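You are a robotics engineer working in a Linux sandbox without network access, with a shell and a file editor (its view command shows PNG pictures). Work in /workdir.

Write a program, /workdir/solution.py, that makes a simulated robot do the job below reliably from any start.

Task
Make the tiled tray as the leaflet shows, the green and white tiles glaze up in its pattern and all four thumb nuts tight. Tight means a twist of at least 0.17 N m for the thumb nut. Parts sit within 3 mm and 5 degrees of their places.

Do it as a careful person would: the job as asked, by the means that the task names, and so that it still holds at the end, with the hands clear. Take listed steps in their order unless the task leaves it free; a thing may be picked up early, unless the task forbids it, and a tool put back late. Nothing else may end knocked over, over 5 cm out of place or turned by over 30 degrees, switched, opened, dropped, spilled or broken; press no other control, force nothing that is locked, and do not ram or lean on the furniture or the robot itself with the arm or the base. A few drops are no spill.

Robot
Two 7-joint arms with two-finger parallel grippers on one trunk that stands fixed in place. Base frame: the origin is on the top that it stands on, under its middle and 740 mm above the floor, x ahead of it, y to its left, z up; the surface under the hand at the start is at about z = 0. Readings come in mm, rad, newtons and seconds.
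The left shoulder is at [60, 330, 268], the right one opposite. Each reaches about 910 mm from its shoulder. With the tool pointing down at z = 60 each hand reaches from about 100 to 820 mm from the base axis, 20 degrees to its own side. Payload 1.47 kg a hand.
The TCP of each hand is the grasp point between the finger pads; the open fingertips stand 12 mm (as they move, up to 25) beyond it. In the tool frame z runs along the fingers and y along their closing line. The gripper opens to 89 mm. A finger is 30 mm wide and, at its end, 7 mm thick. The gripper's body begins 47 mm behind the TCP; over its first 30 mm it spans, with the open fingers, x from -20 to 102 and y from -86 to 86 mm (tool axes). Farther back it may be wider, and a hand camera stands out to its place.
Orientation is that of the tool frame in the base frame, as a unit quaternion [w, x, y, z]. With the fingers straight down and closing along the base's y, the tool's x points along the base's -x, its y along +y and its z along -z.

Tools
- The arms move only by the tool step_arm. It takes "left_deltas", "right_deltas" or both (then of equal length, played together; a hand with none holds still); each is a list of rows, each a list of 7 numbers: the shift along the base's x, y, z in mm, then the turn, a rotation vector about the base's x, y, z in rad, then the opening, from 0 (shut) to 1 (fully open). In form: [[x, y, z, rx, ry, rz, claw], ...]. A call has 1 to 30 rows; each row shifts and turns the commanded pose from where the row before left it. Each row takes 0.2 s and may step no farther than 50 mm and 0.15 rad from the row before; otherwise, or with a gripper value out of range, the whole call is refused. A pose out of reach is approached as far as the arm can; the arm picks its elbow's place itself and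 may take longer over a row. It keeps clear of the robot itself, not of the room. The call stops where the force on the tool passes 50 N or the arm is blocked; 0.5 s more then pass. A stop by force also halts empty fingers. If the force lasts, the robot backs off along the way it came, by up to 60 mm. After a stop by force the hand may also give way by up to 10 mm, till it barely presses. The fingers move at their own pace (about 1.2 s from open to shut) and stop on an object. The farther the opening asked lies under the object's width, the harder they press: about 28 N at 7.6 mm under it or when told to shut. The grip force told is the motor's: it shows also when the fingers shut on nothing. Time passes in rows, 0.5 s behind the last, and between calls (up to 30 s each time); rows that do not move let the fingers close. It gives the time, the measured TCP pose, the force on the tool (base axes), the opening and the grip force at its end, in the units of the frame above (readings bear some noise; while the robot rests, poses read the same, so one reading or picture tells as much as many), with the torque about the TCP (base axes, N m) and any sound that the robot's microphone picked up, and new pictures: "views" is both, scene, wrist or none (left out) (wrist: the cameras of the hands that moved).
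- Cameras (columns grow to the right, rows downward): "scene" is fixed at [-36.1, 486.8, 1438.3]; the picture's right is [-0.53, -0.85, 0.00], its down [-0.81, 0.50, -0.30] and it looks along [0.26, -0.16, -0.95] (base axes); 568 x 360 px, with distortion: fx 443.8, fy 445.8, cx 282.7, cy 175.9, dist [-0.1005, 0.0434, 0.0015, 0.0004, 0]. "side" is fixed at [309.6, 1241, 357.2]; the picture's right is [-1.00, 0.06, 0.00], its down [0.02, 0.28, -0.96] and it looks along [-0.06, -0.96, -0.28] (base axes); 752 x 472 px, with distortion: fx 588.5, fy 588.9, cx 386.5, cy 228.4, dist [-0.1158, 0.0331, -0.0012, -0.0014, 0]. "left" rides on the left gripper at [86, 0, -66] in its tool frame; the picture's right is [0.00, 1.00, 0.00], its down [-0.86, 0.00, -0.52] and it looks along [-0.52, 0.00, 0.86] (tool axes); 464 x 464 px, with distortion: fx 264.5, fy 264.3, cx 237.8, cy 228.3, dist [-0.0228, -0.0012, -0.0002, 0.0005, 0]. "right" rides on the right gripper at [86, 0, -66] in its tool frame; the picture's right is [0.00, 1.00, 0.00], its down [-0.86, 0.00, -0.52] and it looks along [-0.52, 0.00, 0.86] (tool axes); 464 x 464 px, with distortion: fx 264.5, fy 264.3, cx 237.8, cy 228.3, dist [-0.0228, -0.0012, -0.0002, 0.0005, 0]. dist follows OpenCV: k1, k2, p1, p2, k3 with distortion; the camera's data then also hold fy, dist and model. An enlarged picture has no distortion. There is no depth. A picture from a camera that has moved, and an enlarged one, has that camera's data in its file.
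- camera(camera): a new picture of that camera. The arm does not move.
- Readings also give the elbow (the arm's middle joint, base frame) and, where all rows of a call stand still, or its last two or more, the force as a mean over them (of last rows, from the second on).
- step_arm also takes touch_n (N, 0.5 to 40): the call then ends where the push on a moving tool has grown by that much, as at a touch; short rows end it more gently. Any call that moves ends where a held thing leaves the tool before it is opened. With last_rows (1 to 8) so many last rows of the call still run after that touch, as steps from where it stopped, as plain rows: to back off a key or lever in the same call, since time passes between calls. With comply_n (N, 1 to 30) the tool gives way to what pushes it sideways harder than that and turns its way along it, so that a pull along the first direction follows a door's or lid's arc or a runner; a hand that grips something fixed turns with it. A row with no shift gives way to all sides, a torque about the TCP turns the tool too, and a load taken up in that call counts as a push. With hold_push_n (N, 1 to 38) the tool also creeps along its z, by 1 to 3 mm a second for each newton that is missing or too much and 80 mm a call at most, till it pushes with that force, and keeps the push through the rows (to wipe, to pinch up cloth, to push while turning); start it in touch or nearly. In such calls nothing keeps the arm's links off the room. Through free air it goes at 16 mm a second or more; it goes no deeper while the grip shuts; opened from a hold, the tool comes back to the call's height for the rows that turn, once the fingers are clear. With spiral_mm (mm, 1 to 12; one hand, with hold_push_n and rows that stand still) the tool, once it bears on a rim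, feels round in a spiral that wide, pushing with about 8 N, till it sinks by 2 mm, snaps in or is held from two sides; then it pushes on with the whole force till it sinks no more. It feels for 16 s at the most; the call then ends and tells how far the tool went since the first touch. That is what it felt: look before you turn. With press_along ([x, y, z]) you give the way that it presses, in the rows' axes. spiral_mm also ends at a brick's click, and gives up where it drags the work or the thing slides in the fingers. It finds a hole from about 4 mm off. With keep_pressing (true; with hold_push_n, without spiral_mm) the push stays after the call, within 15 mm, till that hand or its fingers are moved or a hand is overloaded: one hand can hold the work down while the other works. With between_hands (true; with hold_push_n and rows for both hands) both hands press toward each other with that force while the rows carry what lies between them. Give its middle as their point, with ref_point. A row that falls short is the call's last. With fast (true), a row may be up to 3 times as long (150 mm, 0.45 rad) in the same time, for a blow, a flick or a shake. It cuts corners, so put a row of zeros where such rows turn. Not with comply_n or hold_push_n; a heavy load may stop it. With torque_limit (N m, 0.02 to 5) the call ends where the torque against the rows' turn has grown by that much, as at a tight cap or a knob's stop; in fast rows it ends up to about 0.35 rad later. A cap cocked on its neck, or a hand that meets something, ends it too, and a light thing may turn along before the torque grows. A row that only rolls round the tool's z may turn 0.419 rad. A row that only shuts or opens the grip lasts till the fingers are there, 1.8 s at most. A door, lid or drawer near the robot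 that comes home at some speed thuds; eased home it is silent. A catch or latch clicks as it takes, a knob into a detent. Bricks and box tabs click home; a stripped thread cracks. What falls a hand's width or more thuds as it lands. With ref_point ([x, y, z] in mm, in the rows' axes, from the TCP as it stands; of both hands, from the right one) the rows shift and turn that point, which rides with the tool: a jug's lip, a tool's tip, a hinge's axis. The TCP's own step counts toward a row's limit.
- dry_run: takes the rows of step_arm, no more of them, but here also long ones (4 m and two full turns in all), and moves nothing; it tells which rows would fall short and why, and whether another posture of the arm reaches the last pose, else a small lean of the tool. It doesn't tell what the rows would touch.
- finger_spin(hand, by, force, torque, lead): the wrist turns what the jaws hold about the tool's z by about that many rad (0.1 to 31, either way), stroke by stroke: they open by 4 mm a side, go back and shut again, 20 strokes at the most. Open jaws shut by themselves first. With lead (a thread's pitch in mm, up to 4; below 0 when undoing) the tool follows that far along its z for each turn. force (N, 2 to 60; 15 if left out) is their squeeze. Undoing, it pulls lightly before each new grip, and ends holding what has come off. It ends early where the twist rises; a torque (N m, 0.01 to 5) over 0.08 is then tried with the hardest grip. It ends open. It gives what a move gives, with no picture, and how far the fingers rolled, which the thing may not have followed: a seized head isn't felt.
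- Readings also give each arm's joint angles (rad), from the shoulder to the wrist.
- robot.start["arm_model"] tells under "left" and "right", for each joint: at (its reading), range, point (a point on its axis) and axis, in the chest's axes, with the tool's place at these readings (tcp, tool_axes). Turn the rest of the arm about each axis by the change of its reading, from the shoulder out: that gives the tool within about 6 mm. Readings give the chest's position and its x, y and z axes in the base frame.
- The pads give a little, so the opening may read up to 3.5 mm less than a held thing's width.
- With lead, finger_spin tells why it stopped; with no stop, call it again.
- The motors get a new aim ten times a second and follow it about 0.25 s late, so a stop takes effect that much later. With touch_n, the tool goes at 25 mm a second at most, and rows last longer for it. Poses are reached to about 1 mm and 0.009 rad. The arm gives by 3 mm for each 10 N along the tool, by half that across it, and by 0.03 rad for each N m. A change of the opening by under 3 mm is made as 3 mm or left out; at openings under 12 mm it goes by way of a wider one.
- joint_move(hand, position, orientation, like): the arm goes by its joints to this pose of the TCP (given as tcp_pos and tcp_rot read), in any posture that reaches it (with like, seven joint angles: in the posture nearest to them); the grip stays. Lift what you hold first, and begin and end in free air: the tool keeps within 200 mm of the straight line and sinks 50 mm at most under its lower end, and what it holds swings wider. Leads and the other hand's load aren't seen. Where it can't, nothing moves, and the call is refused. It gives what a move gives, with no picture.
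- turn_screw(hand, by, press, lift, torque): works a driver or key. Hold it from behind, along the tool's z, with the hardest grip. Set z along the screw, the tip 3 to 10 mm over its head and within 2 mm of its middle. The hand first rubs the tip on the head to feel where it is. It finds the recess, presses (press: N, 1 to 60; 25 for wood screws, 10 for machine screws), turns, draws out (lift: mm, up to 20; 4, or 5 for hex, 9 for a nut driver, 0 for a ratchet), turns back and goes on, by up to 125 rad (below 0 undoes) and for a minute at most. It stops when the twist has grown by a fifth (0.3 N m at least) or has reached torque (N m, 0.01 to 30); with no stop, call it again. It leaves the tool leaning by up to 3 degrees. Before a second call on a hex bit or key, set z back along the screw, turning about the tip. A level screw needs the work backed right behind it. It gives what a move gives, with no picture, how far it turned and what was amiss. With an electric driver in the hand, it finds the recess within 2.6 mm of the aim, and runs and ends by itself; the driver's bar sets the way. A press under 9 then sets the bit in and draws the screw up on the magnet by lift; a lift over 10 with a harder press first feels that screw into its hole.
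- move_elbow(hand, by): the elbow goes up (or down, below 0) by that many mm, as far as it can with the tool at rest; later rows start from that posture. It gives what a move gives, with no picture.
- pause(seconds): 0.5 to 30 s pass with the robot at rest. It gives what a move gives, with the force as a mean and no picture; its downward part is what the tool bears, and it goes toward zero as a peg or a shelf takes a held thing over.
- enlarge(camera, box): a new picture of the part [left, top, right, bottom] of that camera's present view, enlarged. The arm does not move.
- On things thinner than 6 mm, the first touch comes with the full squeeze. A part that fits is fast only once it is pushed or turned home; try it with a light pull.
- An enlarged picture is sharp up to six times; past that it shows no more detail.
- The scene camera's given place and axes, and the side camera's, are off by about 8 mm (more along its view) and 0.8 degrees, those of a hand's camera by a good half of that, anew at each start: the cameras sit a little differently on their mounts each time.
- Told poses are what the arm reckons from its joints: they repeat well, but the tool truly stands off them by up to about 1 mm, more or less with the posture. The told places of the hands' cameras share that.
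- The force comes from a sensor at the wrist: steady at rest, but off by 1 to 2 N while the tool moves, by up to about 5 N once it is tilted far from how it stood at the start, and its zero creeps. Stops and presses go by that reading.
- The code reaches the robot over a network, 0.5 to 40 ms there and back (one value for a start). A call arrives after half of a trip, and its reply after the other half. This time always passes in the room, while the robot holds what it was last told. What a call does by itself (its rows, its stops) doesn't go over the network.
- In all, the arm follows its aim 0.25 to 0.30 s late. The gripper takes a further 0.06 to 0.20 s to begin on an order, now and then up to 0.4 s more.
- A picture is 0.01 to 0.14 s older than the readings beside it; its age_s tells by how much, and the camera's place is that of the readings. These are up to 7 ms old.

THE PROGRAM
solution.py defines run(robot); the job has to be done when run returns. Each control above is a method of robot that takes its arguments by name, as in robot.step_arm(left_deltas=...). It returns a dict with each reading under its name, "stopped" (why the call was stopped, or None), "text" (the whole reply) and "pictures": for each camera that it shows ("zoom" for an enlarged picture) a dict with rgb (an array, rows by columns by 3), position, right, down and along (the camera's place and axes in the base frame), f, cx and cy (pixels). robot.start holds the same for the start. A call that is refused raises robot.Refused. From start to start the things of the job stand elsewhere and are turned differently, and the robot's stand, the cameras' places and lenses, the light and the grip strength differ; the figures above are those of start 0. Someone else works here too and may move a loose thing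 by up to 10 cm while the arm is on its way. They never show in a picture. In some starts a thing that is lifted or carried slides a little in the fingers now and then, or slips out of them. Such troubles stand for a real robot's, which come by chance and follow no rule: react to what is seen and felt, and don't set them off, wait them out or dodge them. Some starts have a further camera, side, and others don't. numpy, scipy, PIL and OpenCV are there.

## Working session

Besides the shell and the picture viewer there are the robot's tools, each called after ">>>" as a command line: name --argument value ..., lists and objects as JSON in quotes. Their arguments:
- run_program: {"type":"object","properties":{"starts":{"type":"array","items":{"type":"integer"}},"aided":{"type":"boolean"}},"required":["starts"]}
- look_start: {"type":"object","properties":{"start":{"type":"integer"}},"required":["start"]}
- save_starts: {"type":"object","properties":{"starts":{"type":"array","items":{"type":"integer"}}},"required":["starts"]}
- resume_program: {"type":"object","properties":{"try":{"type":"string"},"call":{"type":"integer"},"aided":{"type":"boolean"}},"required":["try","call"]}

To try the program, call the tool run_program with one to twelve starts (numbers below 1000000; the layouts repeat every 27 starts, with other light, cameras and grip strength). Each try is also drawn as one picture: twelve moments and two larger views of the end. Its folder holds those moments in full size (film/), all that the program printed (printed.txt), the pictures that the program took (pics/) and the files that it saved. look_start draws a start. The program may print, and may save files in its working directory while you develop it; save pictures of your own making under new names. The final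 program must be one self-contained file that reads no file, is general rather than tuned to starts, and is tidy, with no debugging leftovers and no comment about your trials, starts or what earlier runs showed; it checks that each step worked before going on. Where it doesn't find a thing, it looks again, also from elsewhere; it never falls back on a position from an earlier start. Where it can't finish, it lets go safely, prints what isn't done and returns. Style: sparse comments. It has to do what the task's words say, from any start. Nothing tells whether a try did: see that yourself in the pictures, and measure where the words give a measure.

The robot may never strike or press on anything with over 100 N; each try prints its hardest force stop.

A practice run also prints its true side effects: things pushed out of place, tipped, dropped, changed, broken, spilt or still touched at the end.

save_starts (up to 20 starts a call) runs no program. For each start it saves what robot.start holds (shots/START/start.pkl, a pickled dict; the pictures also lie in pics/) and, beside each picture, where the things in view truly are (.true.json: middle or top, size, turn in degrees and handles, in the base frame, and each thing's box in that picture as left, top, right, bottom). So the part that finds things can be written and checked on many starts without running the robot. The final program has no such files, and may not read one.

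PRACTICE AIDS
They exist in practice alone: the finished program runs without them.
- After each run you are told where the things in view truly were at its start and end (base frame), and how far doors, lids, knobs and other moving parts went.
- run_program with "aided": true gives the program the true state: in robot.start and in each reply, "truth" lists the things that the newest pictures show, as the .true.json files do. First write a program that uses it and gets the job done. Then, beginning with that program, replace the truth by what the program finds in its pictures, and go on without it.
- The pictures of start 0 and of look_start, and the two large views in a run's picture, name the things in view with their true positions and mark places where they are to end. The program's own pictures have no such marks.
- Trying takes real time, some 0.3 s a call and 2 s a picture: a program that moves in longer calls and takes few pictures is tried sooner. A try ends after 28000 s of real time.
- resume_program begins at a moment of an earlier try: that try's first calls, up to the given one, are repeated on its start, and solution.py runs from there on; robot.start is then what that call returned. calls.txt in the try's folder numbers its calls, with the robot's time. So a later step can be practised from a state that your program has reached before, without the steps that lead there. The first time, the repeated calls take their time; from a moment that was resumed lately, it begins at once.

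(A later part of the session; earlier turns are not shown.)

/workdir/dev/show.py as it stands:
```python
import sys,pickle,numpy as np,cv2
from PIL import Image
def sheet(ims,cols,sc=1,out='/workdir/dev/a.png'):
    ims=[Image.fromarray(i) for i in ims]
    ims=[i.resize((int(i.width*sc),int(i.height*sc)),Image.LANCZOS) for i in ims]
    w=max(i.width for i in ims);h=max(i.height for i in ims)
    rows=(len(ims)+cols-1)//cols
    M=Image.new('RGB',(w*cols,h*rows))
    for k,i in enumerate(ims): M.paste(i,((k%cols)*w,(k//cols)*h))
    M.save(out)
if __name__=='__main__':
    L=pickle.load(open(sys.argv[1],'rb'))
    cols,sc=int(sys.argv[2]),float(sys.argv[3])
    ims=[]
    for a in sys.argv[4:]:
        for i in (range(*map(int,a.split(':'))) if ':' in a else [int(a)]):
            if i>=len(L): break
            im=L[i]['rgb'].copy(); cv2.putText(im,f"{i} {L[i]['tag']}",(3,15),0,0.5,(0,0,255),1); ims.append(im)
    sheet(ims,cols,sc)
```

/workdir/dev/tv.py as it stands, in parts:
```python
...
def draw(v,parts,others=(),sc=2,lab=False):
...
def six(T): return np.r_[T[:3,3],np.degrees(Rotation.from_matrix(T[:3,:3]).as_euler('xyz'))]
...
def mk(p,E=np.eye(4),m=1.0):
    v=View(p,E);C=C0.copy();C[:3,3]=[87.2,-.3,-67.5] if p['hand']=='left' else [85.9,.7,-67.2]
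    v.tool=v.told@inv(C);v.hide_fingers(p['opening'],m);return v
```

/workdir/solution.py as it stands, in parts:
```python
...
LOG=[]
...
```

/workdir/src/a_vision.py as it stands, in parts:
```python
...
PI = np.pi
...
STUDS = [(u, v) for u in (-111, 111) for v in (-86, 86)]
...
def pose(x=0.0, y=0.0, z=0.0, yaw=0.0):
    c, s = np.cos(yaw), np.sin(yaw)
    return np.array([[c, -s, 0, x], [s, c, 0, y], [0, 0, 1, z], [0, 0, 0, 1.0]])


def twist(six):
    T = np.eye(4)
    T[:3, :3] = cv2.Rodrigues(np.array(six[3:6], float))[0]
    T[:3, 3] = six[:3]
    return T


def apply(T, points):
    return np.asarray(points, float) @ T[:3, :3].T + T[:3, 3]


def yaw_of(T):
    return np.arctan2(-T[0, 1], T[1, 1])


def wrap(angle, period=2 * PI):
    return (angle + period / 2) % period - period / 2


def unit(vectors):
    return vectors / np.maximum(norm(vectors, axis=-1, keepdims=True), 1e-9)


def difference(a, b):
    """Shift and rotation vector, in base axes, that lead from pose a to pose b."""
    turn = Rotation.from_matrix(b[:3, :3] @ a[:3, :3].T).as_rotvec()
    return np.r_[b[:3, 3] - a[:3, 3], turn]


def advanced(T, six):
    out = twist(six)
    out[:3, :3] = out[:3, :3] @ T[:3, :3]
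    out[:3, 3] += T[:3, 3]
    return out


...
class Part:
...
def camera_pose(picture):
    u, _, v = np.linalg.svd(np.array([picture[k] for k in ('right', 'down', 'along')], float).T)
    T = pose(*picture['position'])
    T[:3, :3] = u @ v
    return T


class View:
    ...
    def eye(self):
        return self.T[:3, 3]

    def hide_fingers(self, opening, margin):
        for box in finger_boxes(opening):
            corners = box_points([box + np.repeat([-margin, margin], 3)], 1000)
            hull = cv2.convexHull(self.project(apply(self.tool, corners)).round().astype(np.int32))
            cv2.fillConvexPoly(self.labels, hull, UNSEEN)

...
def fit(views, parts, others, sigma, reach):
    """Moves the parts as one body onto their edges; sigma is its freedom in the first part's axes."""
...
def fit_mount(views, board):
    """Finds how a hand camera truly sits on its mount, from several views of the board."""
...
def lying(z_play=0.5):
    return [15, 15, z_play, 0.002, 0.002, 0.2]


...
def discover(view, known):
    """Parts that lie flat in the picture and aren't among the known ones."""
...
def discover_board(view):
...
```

```bash
cd /workdir; ls runs; cut -c1-200 runs/010_start5/printed.txt
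```

```text
002_start1
004_start25
005_start13
006_start13
007_start13
008_start13
009_start23
009_start5
010_start23
010_start5
jm [ 330 -200  300] [ 0.45 -0.62  0.    2.38  0.    1.38  0.1 ] [0.433, -0.621, 0.01, 2.386, 0.007, 1.375, 0.087] 3.5 None
jm [330 320 280] [ 0.04 -0.73  0.    2.51  0.    1.37  0.04] [0.033, -0.731, 0.005, 2.508, 0.002, 1.365, 0.037] 3.8 None
BOARD first [253.0, 343.0, 19.0] 10.0 1798957604.9032476
jm [330 230 280] [ 0.35 -0.66  0.    2.47  0.    1.34 -0.69] [0.358, -0.667, -0.002, 2.471, -0.002, 1.333, -0.696] 1.5 None
jm [330 410 280] [-0.29 -0.69  0.    2.48  0.    1.35  0.76] [-0.297, -0.693, 0.007, 2.487, 0.002, 1.344, 0.757] 2.4 None
jm [440 320 280] [ 0.03 -0.33  0.    2.22  0.    1.25  0.03] [0.012, -0.33, 0.012, 2.225, 0.005, 1.246, 0.021] 1.6 None
jm [293. 343. 100.] [-0.06 -0.68  0.    3.02  0.    0.8  -0.06] [-0.051, -0.675, -0.01, 3.018, -0.007, 0.801, -0.054] 1.7 None
STOP stopped in row 25 (left hand): the force on the tool changed by as much as was asked; the commanded pose now lies on the row's line, as far along as the tool got
touch 21.2 [292.9, 343.7, 21.8] [293.  343.   21.8] 88.7 0.2 [0.0, 0.2, 0.3] [-0.02, -0.01, 0.01] []
press 22.4 [292.9, 343.7, 21.7] [293.  343.   19.3] 89.3 0.6 [-3.0, 0.1, 6.8] [-0.02, -0.05, 0.02] []
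drag 23.7 [303.6, 343.4, 21.9] [303.  343.   19.3] 88.7 0.6 [-0.8, 0.6, 5.7] [-0.06, 0.01, -0.01] []
drag 25.7 [323.6, 343.0, 21.8] [323.  343.   19.3] 89.3 0.6 [-2.8, 0.0, 6.5] [-0.03, -0.04, 0.01] []
BOARD after top drag 30 [283.0, 343.0, 19.0] 10.0 1798957626.5925736
STOP stopped in row 26 (left hand): the force on the tool changed by as much as was asked; the commanded pose now lies on the row's line, as far along as the tool got
press 37.2 [283.5, 343.3, 21.9] [283. 343.  18.] 89.3 0.1 [-5.8, -0.3, 13.8] [-0.01, 0.03, 0.03] []
turn 39.7 [286.7, 343.3, 21.7] [283. 343.  18.] 89.3 0.4 [1.3, 2.1, 9.5] [0.06, 0.11, -0.27] []
BOARD after top turn 17 [283.0, 343.0, 19.0] 10.0 1798957640.3696263
grip 25 43.4 [282.8, 342.9, 150.6] [283. 343. 150.] 25.2 0.0 [-0.1, 0.1, 0.1] [-0.02, -0.01, -0.01] []
grip 0 49.9 [407.6, 277.8, 45.3] [407.2 277.6  45. ] 5.6 27.1 [-0.2, 0.5, 0.2] [-0.08, -0.06, 0.0] []
stud drag 52.0 [427.4, 268.2, 45.2] [427.2 267.6  45. ] 5.6 26.8 [-1.5, 0.8, 0.4] [0.01, 0.02, 0.02] []
BOARD after stud drag 20,-10 [301.0, 332.0, 19.0] 11.0 1798957651.0594165
stud turn 54.6 [427.7, 267.9, 45.1] [427.2 267.6  45. ] 5.6 27.4 [0.0, 0.7, 0.3] [-0.07, 0.02, 0.0] []
BOARD after stud turn 17 [301.0, 332.0, 19.0] 11.0 1798957655.3735492
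stud drag 58.4 [453.0, 227.7, 45.2] [452.2 227.6  45. ] 5.6 27.1 [-1.2, 1.1, 0.3] [-0.06, -0.15, 0.05] []
grip 25 59.5 [453.0, 227.6, 45.3] [452.2 227.6  45. ] 24.8 0.0 [-0.4, 0.6, 0.6] [-0.09, -0.06, 0.0] []
BOARD after stud drag 25,-40 [333.0, 302.0, 19.0] 6.0 1798957664.030723
grip 66 62.6 [453.1, 228.1, 150.7] [452.2 227.6 150. ] 65.5 0.1 [0.0, 0.2, -0.1] [-0.03, 0.01, 0.0] []
jm [356. 699. 120.] [-0.89  0.15  0.    2.19  0.    0.8  -1.1 ] [-0.874, 0.155, -0.024, 2.185, 0.012, 0.799, -1.114] 2.6 None
grip 40 69.3 [355.8, 698.9, 37.4] [356.  699.   37.3] 48.8 24.2 [-0.3, 0.2, 0.6] [-0.11, -0.01, 0.0] []
STOP stopped in row 12 (left hand): the force on the tool changed by as much as was asked; the commanded pose now lies on the row's line, as far along as the tool got
grip 60 79.3 [333.3, 301.6, 35.7] [333.  302.   35.7] 60.5 0.0 [-0.1, 0.4, 0.3] [-0.07, -0.01, 0.01] []
TILE laid [334.0, 302.0, 15.0] -12.0 [([333.0, 302.0, 19.0], 6.0)]
grip 0 82.2 [332.9, 301.6, 90.0] [333. 302.  90.] 0.0 22.2 [-0.2, 0.5, 0.2] [-0.09, -0.03, 0.01] []
STOP stopped in row 11 (left hand): the force on the tool changed by as much as was asked; the commanded pose now lies on the row's line, as far along as the tool got
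press 87.0 [332.9, 301.7, 43.0] [333. 302.  42.] 0.0 22.1 [-1.6, 0.3, 3.2] [-0.07, -0.01, 0.01] []
drag 88.7 [342.5, 302.5, 43.2] [343. 302.  42.] 0.0 21.9 [-2.3, 0.3, 4.2] [-0.08, 0.01, -0.01] []
TILE [10, 0, 0] [342.0, 303.0, 15.0] -12.0 [([333.0, 302.0, 19.0], 6.0)]
grip 30 91.2 [343.0, 301.5, 90.1] [343. 302.  90.] 30.1 0.0 [-0.2, 0.5, 0.1] [-0.08, -0.02, 0.0] []
STOP stopped in row 12 (left hand): the force on the tool changed by as much as was asked; the commanded pose now lies on the row's line, as far along as the tool got
press 95.9 [343.3, 302.0, 43.8] [343.  302.   42.9] 30.1 0.0 [-0.2, 0.4, 2.9] [-0.05, 0.11, 0.0] []
drag 97.7 [344.1, 311.7, 43.6] [343.  312.   42.9] 30.1 0.1 [0.2, -1.3, 3.1] [-0.07, 0.05, 0.01] []
TILE [0, 10, 0] [343.0, 312.0, 15.0] -12.0 [([333.0, 302.0, 19.0], 6.0)]
real 111.65436506271362
```

```bash
cd /workdir/dev && cat > t2.py <<'E'
from tv import *
for s in (5,23):
    L=pickle.load(open(f'../runs/010_start{s}/log.pkl','rb'))
    V=[mk(L[i],m=8) for i in range(4)]
    b=discover_board(V[0]); E,sup=fit_mount(V,b); print(s,six(E),sup,six(b.T))
L=pickle.load(open('../runs/008_start13/log.pkl','rb'))
E=np.load('E13.npy')
print([(i,l['tag'],l['hand'][0]) for i,l in enumerate(L)])
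ims=[]
board=Part('board',pose(357.2,-133.6,0,np.radians(103.8)))
def held(i0,idx,kind,others=()):
    v=mk(L[i0],E); P=[p for p in discover(v,[board])+([Part('long rail',pose(241,-453,0,np.radians(-91)))] if kind=='long rail' else []) if p.kind==kind]
    p=min(P,key=lambda p:norm(p.centre-v.tool[:3,3])); print(fit([v],[p],[],lying(),3),six(p.T))
    v=mk(L[i0+1],E); G=inv(v.tool)@p.T; print('grasp',six(G))
    for i in idx:
        v=mk(L[i],E); p.T=v.tool@G
        f=fit([v],[p],[],[5,1,3,.01,.1,.01],6); print(i,L[i]['tag'],np.array(f),six(inv(v.tool)@p.T),six(p.T))
        ps=[p]
        if L[i]['tag'] in('over','seated','on'):
            v.load=p; b=Part('board',board.T); f=fit([v],[b],others,lying(1),3); print('   board',np.array(f),six(b.T),six(inv(b.T)@p.T)); ps.append(b)
        ims.append(draw(v,ps,sc=600/v.rgb.shape[0]))
held(2,[4,5],'long rail')
held(69,[71,72],'short rail')
held(75,[77,78],'thumb nut')
sheet(ims,3)
E
python3 t2.py
```

```text
5 [ 0.46 -0.59 -2.04 -0.88 -0.35 -0.13] 0.7074468085106383 [251.72 342.64   0.     0.     0.     9.96]
23 [ 3.74  3.26 -6.49  0.1   0.15 -0.07] 0.7021276595744681 [284.25 308.03   0.     0.     0.   158.19]
[(0, 'side', 'r'), (1, 'sidez', 'r'), (2, 'pre', 'r'), (3, 'held', 'r'), (4, 'lifted', 'r'), (5, 'over', 'r'), (6, 'seated', 'r'), (7, 'after', 'r'), (8, 'pre', 'l'), (9, 'held', 'l'), (10, 'lifted', 'l'), (11, 'over', 'l'), (12, 'seated', 'l'), (13, 'after', 'l'), (14, 'pre', 'l'), (15, 'held', 'l'), (16, 'lifted', 'l'), (17, 'over', 'l'), (18, 'seated', 'l'), (19, 'after', 'l'), (20, 'pre', 'l'), (21, 'held', 'l'), (22, 'lifted', 'l'), (23, 'over', 'l'), (24, 'seated', 'l'), (25, 'after', 'l'), (26, 'pre', 'l'), (27, 'held', 'l'), (28, 'lifted', 'l'), (29, 'over', 'l'), (30, 'seated', 'l'), (31, 'after', 'l'), (32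, 'prepush', 'l'), (33, 'pushed', 'l'), (34, 'after', 'l'), (35, 'pre', 'l'), (36, 'held', 'l'), (37, 'lifted', 'l'), (38, 'over', 'l'), (39, 'seated', 'l'), (40, 'after', 'l'), (41, 'prepush', 'l'), (42, 'pushed', 'l'), (43, 'after', 'l'), (44, 'pre', 'l'), (45, 'held', 'l'), (46, 'lifted', 'l'), (47, 'over', 'l'), (48, 'seated', 'l'), (49, 'after', 'l'), (50, 'prepush', 'l'), (51, 'pushed', 'l'), (52, 'after', 'l'), (53, 'pre', 'l'), (54, 'held', 'l'), (55, 'lifted', 'l'), (56, 'over', 'l'), (57, 'seated', 'l'), (58, 'after', 'l'), (59, 'prepush', 'l'), (60, 'pushed', 'l'), (61, 'after', 'l'), (62, 'tiles', 'l'), (63, 'pre', 'r'), (64, 'held', 'r'), (65, 'lifted', 'r'), (66, 'over', 'r'), (67, 'seated', 'r'), (68, 'after', 'r'), (69, 'pre', 'r'), (70, 'held', 'r'), (71, 'lifted', 'r'), (72, 'over', 'r'), (73, 'seated', 'r'), (74, 'after', 'r'), (75, 'pre', 'r'), (76, 'held', 'r'), (77, 'lifted', 'r'), (78, 'over', 'r'), (79, 'overz', 'r'), (80, 'on', 'r'), (81, 'spun', 'r'), (82, 'spun', 'r'), (83, 'spun', 'r'), (84, 'after', 'r')]
Fit(support=np.float64(1.0), share=np.float64(1.0), spread=np.float64(0.2127841108944709)) [ 241.25 -453.21   -0.17   -0.     -0.02  -91.44]
grasp [ -24.97   -0.58   31.71 -179.85   -0.11    0.23]
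4 lifted [1.   0.71 0.11] [ -25.23   -0.13   31.82 -179.84   -0.02    0.33] [ 240.98 -452.86   44.78    0.05   -0.18  -91.49]
5 over [1.   0.71 0.14] [ -25.21   -0.11   31.83 -179.75   -0.06    0.31] [ 440.86 -113.29   41.34    0.43    0.15  103.34]
   board [1.   0.16 1.08] [ 357.32 -133.01    0.31   -0.01    0.01  103.46] [ -0.27 -85.85  41.02   0.43   0.14  -0.12]
Fit(support=np.float64(1.0), share=np.float64(1.0), spread=np.float64(0.15215133444306086)) [ 391.02 -636.86   -0.35   -0.     -0.02   54.43]
grasp [  -0.01    0.39   36.61 -179.82    0.05 -179.22]
71 lifted [1.   0.59 0.1 ] [  -0.78   -0.     36.46 -179.82   -0.09 -179.68] [ 391.37 -636.69   45.07    0.      0.14   54.87]
72 over [0.99 0.59 0.1 ] [  -0.77   -0.     36.22 -179.85   -0.06 -179.69] [ 382.38 -242.18   32.14    0.36    0.22 -166.66]
   board [ 1.    0.17 15.  ] [ 360.43 -132.87    1.47    0.03   -0.    103.43] [-111.41    4.04   30.68    0.37    0.25   89.91]
Fit(support=np.float64(1.0), share=np.float64(1.0), spread=np.float64(0.29004352363456515)) [ 422.93 -344.55   -0.07   -0.01    0.    105.93]
grasp [  -0.56   -0.18   27.85 -179.93    0.    134.06]
77 lifted [0.56 0.6  0.87] [  -1.89    0.05   29.16 -179.85  -11.49  134.04] [ 423.88 -343.29   46.95    0.03   11.5   105.91]
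78 over [0.56 0.6  0.87] [  -1.83    0.03   29.09 -179.85  -11.15  134.04] [ 298.05 -262.95   45.89    0.07   10.95 -118.47]
   board [0.9  0.31 0.74] [ 358.84 -136.75   -0.      0.      0.    103.32] [-108.81   88.22   45.88    0.06   10.96  138.21]
```

View /workdir/dev/a.png

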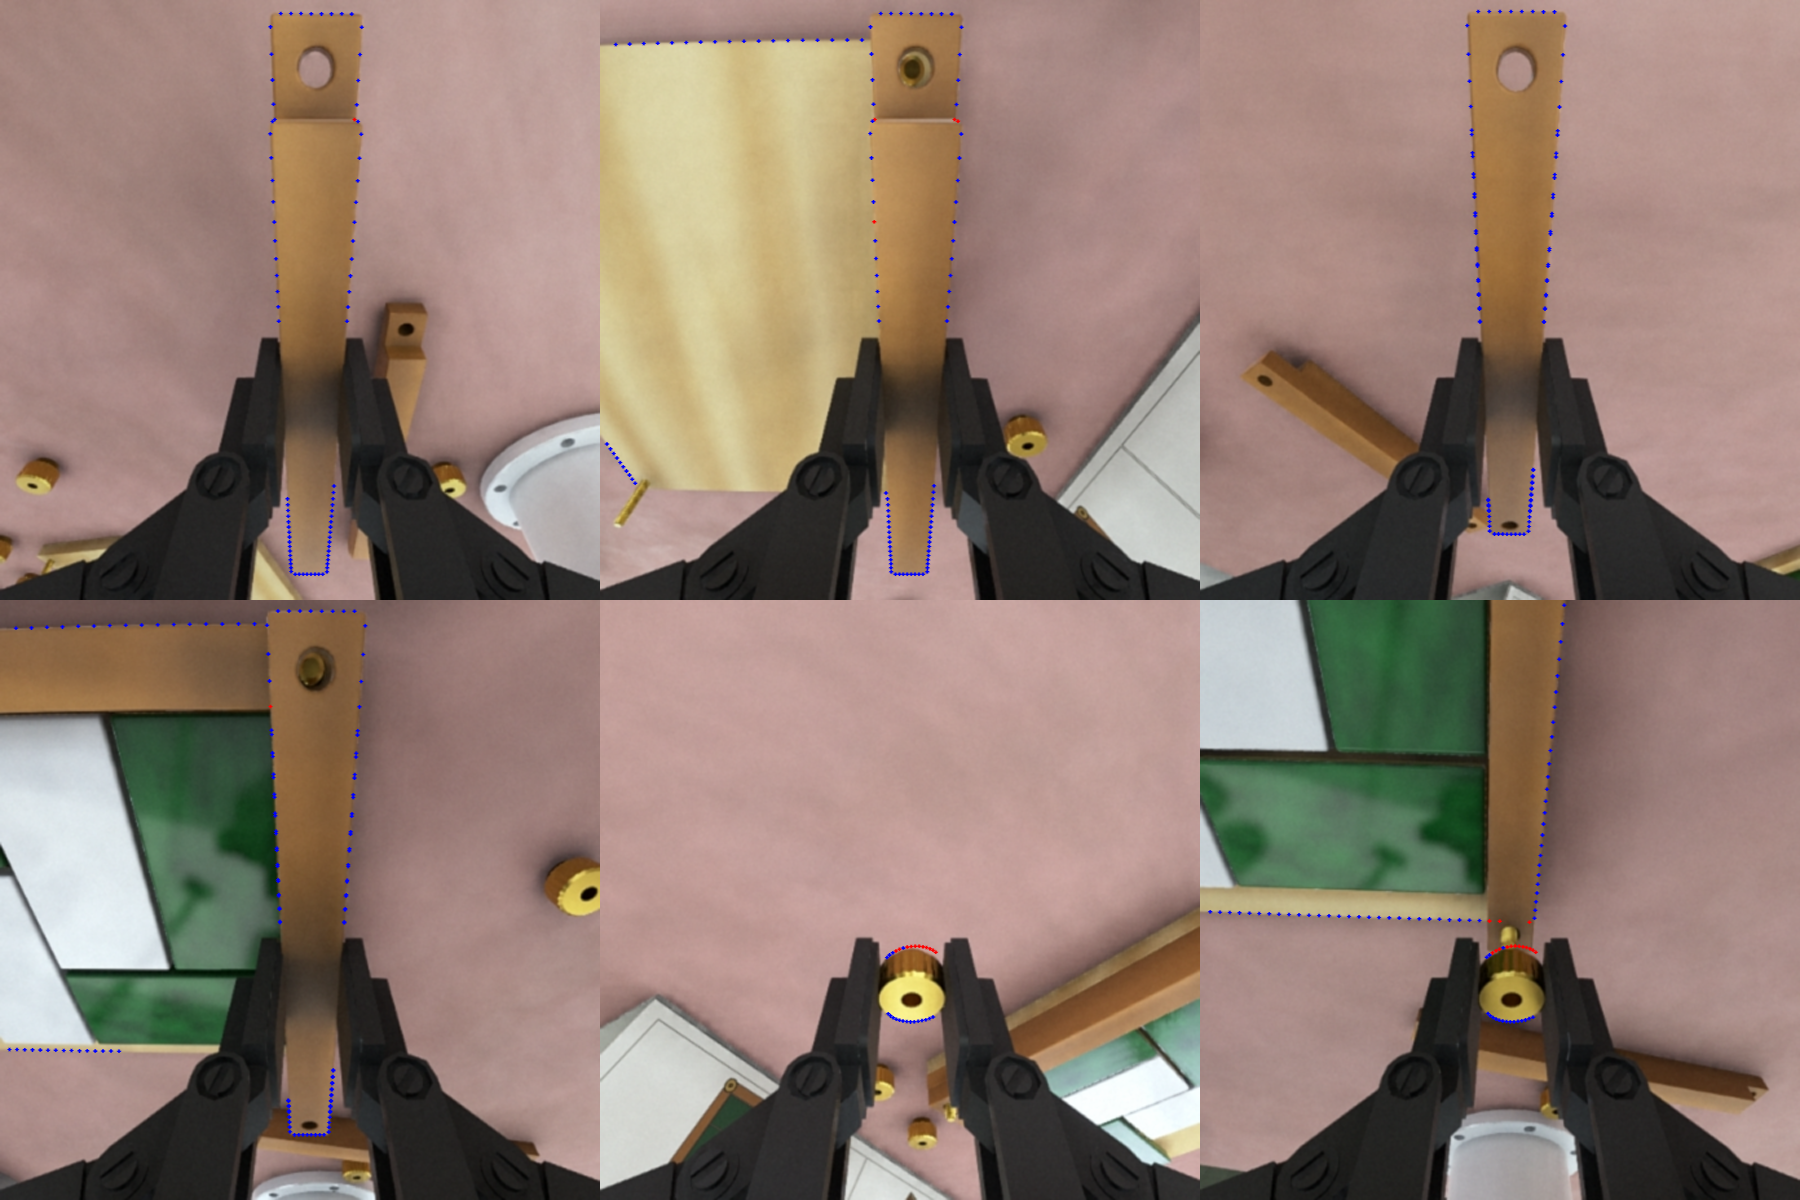

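```bash
cd /workdir && cat > src/b_arm.py <<'E'


# ---------------------------------------------------------------- one arm

UPPER_ARM, FOREARM, WRIST_OFFSET, HAND_LENGTH, FULL_GAP = 297.7, 351.2, 76, 247, 88.8
DOWN = np.diag([-1.0, 1, -1, 1])


class Mishap(Exception):
    """Something went wrong that another attempt may put right."""


def tool_pose(x, y, z, yaw, lean=0.0):
    """Fingers down, camera on the side opposite to yaw; a lean above zero lifts the camera's side."""
    return pose(x, y, z, yaw) @ DOWN @ twist([0, 0, 0, 0, lean, 0])


def raised(T, height):
    return pose(z=height) @ T


class Arm:
    def __init__(self, robot, name):
        self.robot, self.name, self.reply = robot, name, robot.start
        model = robot.start['arm_model'][name]
        self.shoulder = np.add(model['point'][0], robot.start['chest position'])
        self.sense = np.sign(model['axis'][0][2])
        self.T, self.gap = self.measured(), FULL_GAP
        self.picture = robot.start['pictures'][name]
        self.mount = inv(self.T) @ camera_pose(self.picture)
        self.error, self.calibrated, self.table = np.eye(4), False, None
        self.load, self.grasp = None, None

    def reading(self, key):
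        return np.array(self.reply[f'{self.name}_{key}'], float)

    def measured(self):
        T = pose(*self.reading('tcp_pos'))
        T[:3, :3] = Rotation.from_quat(np.roll(self.reading('tcp_rot'), -1)).as_matrix()
        return T

    def polar(self, T):
        """Radius and bearing from the shoulder, height, roll of the wrist, lean."""
        x, y = T[:2, 3] - self.shoulder[:2]
        bearing = np.arctan2(y, x)
        return np.array([np.hypot(x, y), bearing, T[2, 3], wrap(yaw_of(T) - bearing - PI), np.arcsin(T[2, 0])])

    def from_polar(self, polar):
        radius, bearing, z, roll, lean = polar
        x, y = self.shoulder[:2] + radius * np.array([np.cos(bearing), np.sin(bearing)])
        return tool_pose(x, y, z, bearing + roll + PI, lean)

    def present_polar(self):
        polar, joint = self.polar(self.T), -self.sense * self.reading('joint angles')[6]
        polar[3] = joint + wrap(polar[3] - joint)
        return polar

    def wrist(self, T):
        flange = T[:3, 3] - HAND_LENGTH * T[:3, 2]
        outward = (flange - self.shoulder) * [1, 1, 0]
        return flange - WRIST_OFFSET * unit(outward - outward @ T[:3, 2] * T[:3, 2])

    def posture(self, T):
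        """Joint angles and the elbow's place with the elbow straight up."""
        _, bearing, _, roll, _ = self.polar(T)
        reach = self.wrist(T) - self.shoulder
        span = np.clip(norm(reach), 80, UPPER_ARM + FOREARM - 1)
        rise = np.arcsin(unit(reach)[2]) + np.arccos((UPPER_ARM ** 2 + span ** 2 - FOREARM ** 2) / (2 * UPPER_ARM * span))
        bend = np.arccos((UPPER_ARM ** 2 + FOREARM ** 2 - span ** 2) / (2 * UPPER_ARM * FOREARM))
        second, fourth = PI / 2 - 0.177 - rise, PI + 0.4 - bend
        elbow = apply(pose(*self.shoulder, bearing), UPPER_ARM * np.array([np.cos(rise), 0, np.sin(rise)]))
        return [self.sense * bearing, second, 0, fourth, 0, PI - second - fourth, -self.sense * roll], elbow

    def skeleton(self, T):
        joints = [self.shoulder, self.posture(T)[1], self.wrist(T), *apply(T, [[0, 0, -200], [0, 0, -50], [60, 0, -70]])]
        return np.vstack([np.linspace(a, b, 5) for a, b in zip(joints, joints[1:])])

    def follow(self, poses, gaps=None, **options):
        """Runs a row for each pose; False if a touch or a twist ended the move early."""
        gaps = gaps or [self.gap] * len(poses)
        for first in range(0, len(poses), 30):
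            way = [self.T, *poses[first:first + 30]]
            rows = [[*difference(a, b).tolist(), min(gap / FULL_GAP, 1.0)] for a, b, gap in zip(way, way[1:], gaps[first:])]
            self.reply = self.robot.step_arm(**{f'{self.name}_deltas': rows}, **options)
            stop, real = self.reply['stopped'] or '', self.measured()
            self.T, self.gap = way[-1], gaps[-1]
            if "row's line" in stop:
                line = difference(way[0], way[-1])
                share = difference(way[0], real)[:3] @ line[:3] / max(line[:3] @ line[:3], 1e-6)
                self.T = advanced(way[0], line * np.clip(share, 0, 1))
            elif stop:
                self.T = real
            if stop:
                return False
        return True

    def line(self, target, step=25.0, turn=0.14, **options):
        six = difference(self.T, target)
        count = int(max(norm(six[:3]) / step, norm(six[3:]) / turn)) + 1
        return self.follow([advanced(self.T, six * (i + 1) / count) for i in range(count)], **options)

    def grip(self, gap):
        if gap != self.gap:
            self.follow([self.T], [gap])
        return self.reading('opening')

    def straighten(self, T):
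        """Goes to the pose by the joints, which brings a swivelled elbow upright again."""
        orientation = np.roll(Rotation.from_matrix(T[:3, :3]).as_quat(), 1)
        try:
            self.reply = self.robot.joint_move(hand=self.name, position=T[:3, 3].tolist(), orientation=orientation.tolist(),
                                               like=[float(q) for q in self.posture(T)[0]])
        except self.robot.Refused:
            return
        self.T = self.measured() if self.reply['stopped'] else T

    def look(self):
        self.picture = self.robot.camera(camera=self.name)['pictures'][self.name]
        view = View(self.picture, self.error, self.table)
        self.table, view.tool, view.load = view.table, self.measured(), self.load
        view.hide_fingers(self.reading('opening'), 1 if self.calibrated else 8)
        if self.load:
            self.load.T = view.tool @ self.grasp
        return view
E
cat > dev/e6.py <<'E'
import time,pickle
OUT=open('out.txt','w'); LOG=[]
np.set_printoptions(precision=2,suppress=True,linewidth=200)
def P(*a): print(*a,file=OUT,flush=True)
def run(robot):
    t=time.time()
    try: job(robot)
    finally: pickle.dump(LOG,open('log.pkl','wb')); print('real',time.time()-t)
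def job(robot):
    L,R=Arm(robot,'left'),Arm(robot,'right')
    def say(t): P(t,R.reply['clock'],'z %.1f'%R.T[2,3],'err',difference(R.T,R.measured())*[1,1,1,1000,1000,1000],R.reading('opening'),R.reading('grasp_force'),R.reading('contact_force'),R.reading('torque'),R.reply['stopped'],R.reply.get('sound',''))
    def look(tag):
        v=R.look(); LOG.append(dict(R.picture,tag=tag,hand='right',tool=v.tool,E=R.error,opening=float(R.reading('opening')))); return v
    T=robot.start['truth']; b=[t for t in T if t['name']=='tray board'][0]; x,y=b['centre'][:2]
    board=Part('board',pose(x,y,0,np.radians(b['yaw'])))
    L.straighten(L.from_polar([230,1,330,0,0]))
    V=[]
    for dx,dy,z,roll in((-60,60,290,-1.8),(60,-80,290,0),(50,50,290,1.8),(0,0,170,.6)):
        p=R.polar(tool_pose(x+dx,y+dy,z,0));p[3]=roll;R.straighten(R.from_polar(p));V.append(look('cal'))
    R.error,s=fit_mount(V,board);R.calibrated=True;P(R.error,s,board.T)
    nuts=[t['centre'] for t in T if t['name']=='thumb nut']; n=min(nuts,key=lambda c:abs(norm(np.array(c[:2])-R.shoulder[:2])-350)+max(0,c[0]-420))
    nut=Part('thumb nut',pose(*n[:2]))
    def at(x,y,z,roll): p=R.polar(tool_pose(x,y,z,0));p[3]=roll;return R.from_polar(p)
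    G=at(*n[:2],6+25.4,1.3)
    R.grip(40);R.straighten(raised(G,55)@pose(x=-60));v=look('pre');P(fit([v],[nut],[],lying(),6),nut.T[:3,3])
    G[:2,3]=nut.T[:2,3];R.line(raised(G,20));R.line(G,5);say('down');v2=look('around');P(fit([v,v2],[nut],[],lying(2),3),nut.T[:3,3])
    R.grip(12);say('held');look('held');grasp=inv(R.measured())@nut.T;P('grasp',grasp[:3,3]);g=grasp[:3,3]*[1,0,1]
    R.line(raised(R.T,90))
    s=min([apply(board.T,[u,v,37]) for u,v in STUDS],key=lambda c:abs(norm(c[:2]-R.shoulder[:2])-400)+max(0,c[0]-330))
    S=at(*s,1.3)@pose(*-g)
    R.straighten(raised(S,50)@pose(x=-60));v=look('far');R.line(raised(S,22));v2=look('over');P(fit([v,v2],[board],[],lying(2),3),board.T[:3,3])
    s=min([apply(board.T,[u,v,37]) for u,v in STUDS],key=lambda c:norm(c-s));S=at(*s,1.3)@pose(*-g)
    R.line(raised(S,4));say('near')
    for d in ([.3,0,0],[.3,0,0],[-.3,0,0],[0,.3,0],[0,-.3,0],[-.3,0,0],[0,0,0],[0,0,0]): R.line(pose(*d)@R.T);say('small %s'%d)
    for dx,dy in((0,0),(1,0),(-1,0),(0,1),(0,-1),(2,0),(-2,0),(0,2),(0,-2),(3,0),(0,0)):
        Q=S@pose(dx,dy);R.line(raised(Q,3));R.line(raised(Q,-5),.5,touch_n=2);P('TOUCH',dx,dy,(inv(S)@R.measured())[:3,3]);say('touch');R.line(raised(Q,3))
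    Q=S@pose(2.5,0);R.line(raised(Q,3));R.line(raised(Q,-5),.5,touch_n=2)
    R.follow([R.T]*3,hold_push_n=5,spiral_mm=4);say('spiral');P(R.reply['text'][:500]);P('SPIRAL',(inv(S)@R.measured())[:3,3]);R.T=R.measured();R.line(raised(R.T,22));say('up')
    v=look('over');P(fit([v],[board],[],lying(.1),6),board.T[:3,3])
    s=min([apply(board.T,[u,v,37]) for u,v in STUDS],key=lambda c:norm(c-s));S=at(*s,1.3)@pose(*-g)
    R.line(raised(S,3));R.line(raised(S,-5),.5,touch_n=2);P('TOUCH',(inv(S)@R.measured())[:3,3]);R.line(raised(R.T,-.7));say('press')
    for i in range(4):
        R.line(R.T@pose(0,0,.35,2.2),turn=.41,torque_limit=.12);say('stroke')
        R.line(raised(R.T,1.5));say('pull');R.line(raised(R.T,-1.5))
        R.grip(29);say('open');R.line(R.T@pose(0,0,0,-2.2),turn=.41);look('back');R.grip(16);say('shut')
    for i in range(3):
        T0=R.T;arc=[T0@pose(0,0,.065*k,.41*k) for k in range(7)]
        R.follow((arc[1:]+arc[::-1]+[T0])*2,([16]*6+[29]*7+[16])*2,torque_limit=.12);say('double');look('spun')
    R.line(raised(R.T,1.5));say('pull');R.line(raised(R.T,-1.5))
    R.reply=robot.finger_spin(hand='right',by=2.2,lead=1,torque=.25);say('fs');R.T=R.measured()
    R.line(raised(R.T,150));say('up')
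    R.straighten(R.from_polar([650,1.1,200,0,0]));R.line(R.from_polar([760,1.1,200,0,0]));say('short');P(R.reply['text'][:600]);P([k for k in R.reply]);R.line(R.from_polar([650,1.1,200,0,0]));say('back')
E
cat src/a_vision.py src/b_arm.py dev/e6.py > solution.py; python3 -m py_compile solution.py
```

```text
(no output)
```

>>> run_program --starts '[6,12,19,22,13,16]' --aided true

```text
start 6: the program ran to its end; ended at 188 s after 113 calls; force stops 0; side effects: none; picture: runs/011_start6/film.png
truly, at the start (base frame, mm): tray board middle [317.0, 9.0, 19.0], turned 179.0 degrees; long rail middle [224.0, -337.0, 10.0], turned -91.0 degrees; short rail middle [47.0, -173.0, 10.0], turned 154.0 degrees; long rail middle [296.0, -314.0, 10.0], turned -83.0 degrees; short rail middle [543.0, -378.0, 10.0], turned 132.0 degrees; white tile middle [402.0, 290.0, 17.0], turned -4.0 degrees; white tile middle [252.0, 360.0, 17.0], turned -26.0 degrees; green tile middle [179.0, 213.0, 17.0], turned -26.0 degrees; green tile middle [216.0, 286.0, 17.0], turned -26.0 degrees; green tile middle [396.0, 208.0, 17.0], turned -4.0 degrees; green tile middle [408.0, 371.0, 17.0], turned -4.0 degrees; thumb nut middle [286.0, -153.0, 8.0], turned 83.0 degrees; thumb nut middle [459.0, -191.0, 8.0], turned 171.0 degrees; thumb nut middle [431.0, -293.0, 8.0], turned -87.0 degrees; thumb nut middle [473.0, -80.0, 8.0], turned -72.0 degrees; tile rest middle [402.0, 290.0, 6.0], turned -94.0 degrees
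truly, at the end (base frame, mm): tray board middle [322.0, 9.0, 19.0], turned 179.0 degrees; long rail middle [224.0, -337.0, 10.0], turned -91.0 degrees; short rail middle [47.0, -173.0, 10.0], turned 154.0 degrees; long rail middle [296.0, -314.0, 10.0], turned -83.0 degrees; short rail middle [543.0, -378.0, 10.0], turned 132.0 degrees; white tile middle [402.0, 290.0, 17.0], turned -4.0 degrees; white tile middle [252.0, 360.0, 17.0], turned -26.0 degrees; green tile middle [179.0, 213.0, 17.0], turned -26.0 degrees; green tile middle [216.0, 286.0, 17.0], turned -26.0 degrees; green tile middle [396.0, 208.0, 17.0], turned -4.0 degrees; green tile middle [408.0, 371.0, 17.0], turned -4.0 degrees; thumb nut middle [286.0, -153.0, 8.0], turned 83.0 degrees; thumb nut middle [459.0, -191.0, 8.0], turned 171.0 degrees; thumb nut middle [213.0, 97.0, 40.0], turned -27.0 degrees; thumb nut middle [473.0, -80.0, 8.0], turned -72.0 degrees; tile rest middle [402.0, 290.0, 6.0], turned -94.0 degrees
real 297.2945852279663

start 12: the program ran to its end; ended at 180 s after 113 calls; force stops 0; side effects: none; picture: runs/011_start12/film.png
truly, at the start (base frame, mm): tray board middle [321.0, 105.0, 19.0], turned 1.0 degrees; long rail middle [261.0, -187.0, 10.0], turned 101.0 degrees; short rail middle [397.0, -398.0, 10.0], turned -45.0 degrees; long rail middle [510.0, -184.0, 10.0], turned 177.0 degrees; short rail middle [470.0, -8.0, 10.0], turned 89.0 degrees; white tile middle [423.0, 359.0, 17.0], turned 34.0 degrees; white tile middle [169.0, 474.0, 17.0], turned 25.0 degrees; green tile middle [240.0, 326.0, 17.0], turned 25.0 degrees; green tile middle [204.0, 400.0, 17.0], turned 25.0 degrees; green tile middle [469.0, 291.0, 17.0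], turned 34.0 degrees; green tile middle [376.0, 427.0, 17.0], turned 34.0 degrees; thumb nut middle [401.0, -243.0, 8.0], turned 4.0 degrees; thumb nut middle [420.0, -60.0, 8.0], turned -147.0 degrees; thumb nut middle [181.0, -182.0, 8.0], turned 164.0 degrees; thumb nut middle [526.0, -340.0, 8.0], turned -153.0 degrees; tile rest middle [423.0, 359.0, 6.0], turned -56.0 degrees
truly, at the end (base frame, mm): tray board middle [313.0, 110.0, 19.0], turned 10.0 degrees; long rail middle [261.0, -187.0, 10.0], turned 101.0 degrees; short rail middle [397.0, -398.0, 10.0], turned -45.0 degrees; long rail middle [510.0, -184.0, 10.0], turned 177.0 degrees; short rail middle [470.0, -8.0, 10.0], turned 89.0 degrees; white tile middle [423.0, 359.0, 17.0], turned 34.0 degrees; white tile middle [169.0, 474.0, 17.0], turned 25.0 degrees; green tile middle [240.0, 326.0, 17.0], turned 25.0 degrees; green tile middle [204.0, 400.0, 17.0], turned 25.0 degrees; green tile middle [469.0, 291.0, 17.0], turned 34.0 degrees; green tile middle [376.0, 427.0, 17.0], turned 34.0 degrees; thumb nut middle [193.0, -60.0, 8.0], turned -144.0 degrees; thumb nut middle [420.0, -60.0, 8.0], turned -147.0 degrees; thumb nut middle [181.0, -182.0, 8.0], turned 164.0 degrees; thumb nut middle [526.0, -340.0, 8.0], turned -153.0 degrees; tile rest middle [423.0, 359.0, 6.0], turned -56.0 degrees
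real 249.2265748977661

start 19: the program ran to its end; ended at 191 s after 113 calls; force stops 0; side effects: none; picture: runs/011_start19/film.png
truly, at the start (base frame, mm): tray board middle [331.0, -12.0, 19.0], turned -89.0 degrees; long rail middle [235.0, -350.0, 10.0], turned -90.0 degrees; short rail middle [477.0, -551.0, 10.0], turned 38.0 degrees; long rail middle [286.0, -426.0, 10.0], turned 90.0 degrees; short rail middle [444.0, -336.0, 10.0], turned -1.0 degrees; white tile middle [419.0, 269.0, 17.0], turned 4.0 degrees; white tile middle [279.0, 351.0, 17.0], turned -31.0 degrees; green tile middle [195.0, 210.0, 17.0], turned -31.0 degrees; green tile middle [237.0, 280.0, 17.0], turned -31.0 degrees; green tile middle [425.0, 187.0, 17.0], turned 4.0 degrees; green tile middle [413.0, 351.0, 17.0], turned 4.0 degrees; thumb nut middle [499.0, -28.0, 8.0], turned -168.0 degrees; thumb nut middle [312.0, -199.0, 8.0], turned 58.0 degrees; thumb nut middle [437.0, -176.0, 8.0], turned 32.0 degrees; thumb nut middle [364.0, -468.0, 8.0], turned -71.0 degrees; leaflet middle [648.0, -43.0, 133.0], turned -86.0 degrees
truly, at the end (base frame, mm): tray board middle [336.0, -20.0, 19.0], turned -92.0 degrees; long rail middle [235.0, -350.0, 10.0], turned -90.0 degrees; short rail middle [477.0, -551.0, 10.0], turned 38.0 degrees; long rail middle [286.0, -426.0, 10.0], turned 90.0 degrees; short rail middle [444.0, -336.0, 10.0], turned -1.0 degrees; white tile middle [419.0, 269.0, 17.0], turned 4.0 degrees; white tile middle [279.0, 351.0, 17.0], turned -31.0 degrees; green tile middle [195.0, 210.0, 17.0], turned -31.0 degrees; green tile middle [237.0, 280.0, 17.0], turned -31.0 degrees; green tile middle [425.0, 187.0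, 17.0], turned 4.0 degrees; green tile middle [413.0, 351.0, 17.0], turned 4.0 degrees; thumb nut middle [499.0, -28.0, 8.0], turned -168.0 degrees; thumb nut middle [312.0, -199.0, 8.0], turned 58.0 degrees; thumb nut middle [437.0, -176.0, 8.0], turned 32.0 degrees; thumb nut middle [254.0, 94.0, 40.0], turned 10.0 degrees; tile rest middle [419.0, 269.0, 6.0], turned -86.0 degrees
real 270.72783851623535

start 22: the program ran to its end; ended at 195 s after 113 calls; force stops 0; side effects: none; picture: runs/011_start22/film.png
truly, at the start (base frame, mm): tray board middle [334.0, -53.0, 19.0], turned -68.0 degrees; long rail middle [178.0, -403.0, 10.0], turned 83.0 degrees; short rail middle [121.0, -151.0, 10.0], turned -100.0 degrees; long rail middle [239.0, -372.0, 10.0], turned -85.0 degrees; short rail middle [412.0, -413.0, 10.0], turned 4.0 degrees; white tile middle [406.0, 238.0, 17.0], turned -12.0 degrees; white tile middle [230.0, 308.0, 17.0], turned 3.0 degrees; green tile middle [238.0, 144.0, 17.0], turned 3.0 degrees; green tile middle [234.0, 226.0, 17.0], turned 3.0 degrees; green tile middle [389.0, 158.0, 17.0], turned -12.0 degrees; green tile middle [424.0, 318.0, 17.0], turned -12.0 degrees; thumb nut middle [402.0, -240.0, 8.0], turned 58.0 degrees; thumb nut middle [302.0, -282.0, 8.0], turned 120.0 degrees; thumb nut middle [359.0, -495.0, 8.0], turned 72.0 degrees; thumb nut middle [525.0, -490.0, 8.0], turned -13.0 degrees; tile rest middle [406.0, 238.0, 6.0], turned -102.0 degrees
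truly, at the end (base frame, mm): tray board middle [345.0, -59.0, 19.0], turned -70.0 degrees; long rail middle [178.0, -403.0, 10.0], turned 83.0 degrees; short rail middle [121.0, -151.0, 10.0], turned -100.0 degrees; long rail middle [239.0, -372.0, 10.0], turned -85.0 degrees; short rail middle [412.0, -413.0, 10.0], turned 4.0 degrees; white tile middle [406.0, 238.0, 17.0], turned -12.0 degrees; white tile middle [230.0, 308.0, 17.0], turned 3.0 degrees; green tile middle [238.0, 144.0, 17.0], turned 3.0 degrees; green tile middle [234.0, 226.0, 17.0], turned 3.0 degrees; green tile middle [389.0, 158.0, 17.0], turned -12.0 degrees; green tile middle [424.0, 318.0, 17.0], turned -12.0 degrees; thumb nut middle [226.0, 16.0, 40.0], turned 89.0 degrees; thumb nut middle [302.0, -282.0, 8.0], turned 120.0 degrees; thumb nut middle [359.0, -495.0, 8.0], turned 72.0 degrees; thumb nut middle [525.0, -490.0, 8.0], turned -13.0 degrees; tile rest middle [406.0, 238.0, 6.0], turned -102.0 degrees
real 276.7366602420807

start 13: the program ran to its end; ended at 191 s after 113 calls; force stops 0; side effects: none; picture: runs/011_start13/film.png
truly, at the start (base frame, mm): tray board middle [357.0, -133.0, 19.0], turned 104.0 degrees; long rail middle [199.0, -352.0, 10.0], turned 88.0 degrees; short rail middle [514.0, -534.0, 10.0], turned 90.0 degrees; long rail middle [241.0, -453.0, 10.0], turned -91.0 degrees; short rail middle [391.0, -637.0, 10.0], turned 55.0 degrees; white tile middle [428.0, 162.0, 17.0], turned 2.0 degrees; white tile middle [229.0, 247.0, 17.0], turned 4.0 degrees; green tile middle [240.0, 83.0, 17.0], turned 4.0 degrees; green tile middle [235.0, 165.0, 17.0], turned 4.0 degrees; green tile middle [431.0, 80.0, 17.0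], turned 2.0 degrees; green tile middle [425.0, 244.0, 17.0], turned 2.0 degrees; thumb nut middle [519.0, -157.0, 8.0], turned -63.0 degrees; thumb nut middle [511.0, -234.0, 8.0], turned 109.0 degrees; thumb nut middle [152.0, -337.0, 8.0], turned 116.0 degrees; thumb nut middle [423.0, -345.0, 8.0], turned -17.0 degrees; leaflet middle [668.0, -146.0, 133.0], turned -88.0 degrees
truly, at the end (base frame, mm): tray board middle [292.0, -23.0, 31.0], turned 108.0 degrees; long rail middle [199.0, -352.0, 10.0], turned 88.0 degrees; short rail middle [514.0, -534.0, 10.0], turned 90.0 degrees; long rail middle [241.0, -453.0, 10.0], turned -91.0 degrees; short rail middle [391.0, -637.0, 10.0], turned 55.0 degrees; white tile middle [428.0, 162.0, 17.0], turned 2.0 degrees; white tile middle [229.0, 247.0, 17.0], turned 4.0 degrees; green tile middle [239.0, 84.0, 17.0], turned 3.0 degrees; green tile middle [235.0, 165.0, 17.0], turned 4.0 degrees; green tile middle [433.0, 81.0, 17.0], turned 2.0 degrees; green tile middle [425.0, 244.0, 17.0], turned 2.0 degrees; thumb nut middle [519.0, -157.0, 8.0], turned -63.0 degrees; thumb nut middle [511.0, -234.0, 8.0], turned 109.0 degrees; thumb nut middle [152.0, -337.0, 8.0], turned 116.0 degrees; thumb nut middle [177.0, 54.0, 63.0], turned 15.0 degrees; tile rest middle [428.0, 162.0, 6.0], turned -88.0 degrees
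real 277.7620370388031

start 16: the program ran to its end; ended at 184 s after 113 calls; force stops 0; side effects: none; picture: runs/011_start16/film.png
truly, at the start (base frame, mm): tray board middle [226.0, 143.0, 19.0], turned 176.0 degrees; long rail middle [75.0, -145.0, 10.0], turned 40.0 degrees; short rail middle [556.0, -267.0, 10.0], turned -58.0 degrees; long rail middle [263.0, -218.0, 10.0], turned -86.0 degrees; short rail middle [393.0, -231.0, 10.0], turned -93.0 degrees; white tile middle [478.0, 342.0, 17.0], turned 1.0 degrees; white tile middle [284.0, 513.0, 17.0], turned -22.0 degrees; green tile middle [222.0, 361.0, 17.0], turned -22.0 degrees; green tile middle [253.0, 437.0, 17.0], turned -22.0 degrees; green tile middle [480.0, 260.0, 17.0], turned 1.0 degrees; green tile middle [476.0, 424.0, 17.0], turned 1.0 degrees; thumb nut middle [141.0, 1.0, 8.0], turned 21.0 degrees; thumb nut middle [344.0, -204.0, 8.0], turned 76.0 degrees; thumb nut middle [320.0, -66.0, 8.0], turned -163.0 degrees; thumb nut middle [371.0, 4.0, 8.0], turned 146.0 degrees; tile rest middle [478.0, 342.0, 6.0], turned -89.0 degrees
truly, at the end (base frame, mm): tray board middle [229.0, 135.0, 19.0], turned 174.0 degrees; long rail middle [75.0, -145.0, 10.0], turned 40.0 degrees; short rail middle [556.0, -267.0, 10.0], turned -58.0 degrees; long rail middle [263.0, -218.0, 10.0], turned -86.0 degrees; short rail middle [393.0, -231.0, 10.0], turned -93.0 degrees; white tile middle [478.0, 342.0, 17.0], turned 1.0 degrees; white tile middle [284.0, 513.0, 17.0], turned -22.0 degrees; green tile middle [222.0, 361.0, 17.0], turned -22.0 degrees; green tile middle [253.0, 437.0, 17.0], turned -22.0 degrees; green tile middle [480.0, 260.0, 17.0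], turned 1.0 degrees; green tile middle [476.0, 424.0, 17.0], turned 1.0 degrees; thumb nut middle [110.0, 61.0, 40.0], turned 17.0 degrees; thumb nut middle [344.0, -204.0, 8.0], turned 76.0 degrees; thumb nut middle [320.0, -66.0, 8.0], turned -163.0 degrees; thumb nut middle [371.0, 4.0, 8.0], turned 146.0 degrees; tile rest middle [478.0, 342.0, 6.0], turned -89.0 degrees
real 304.99073362350464
```

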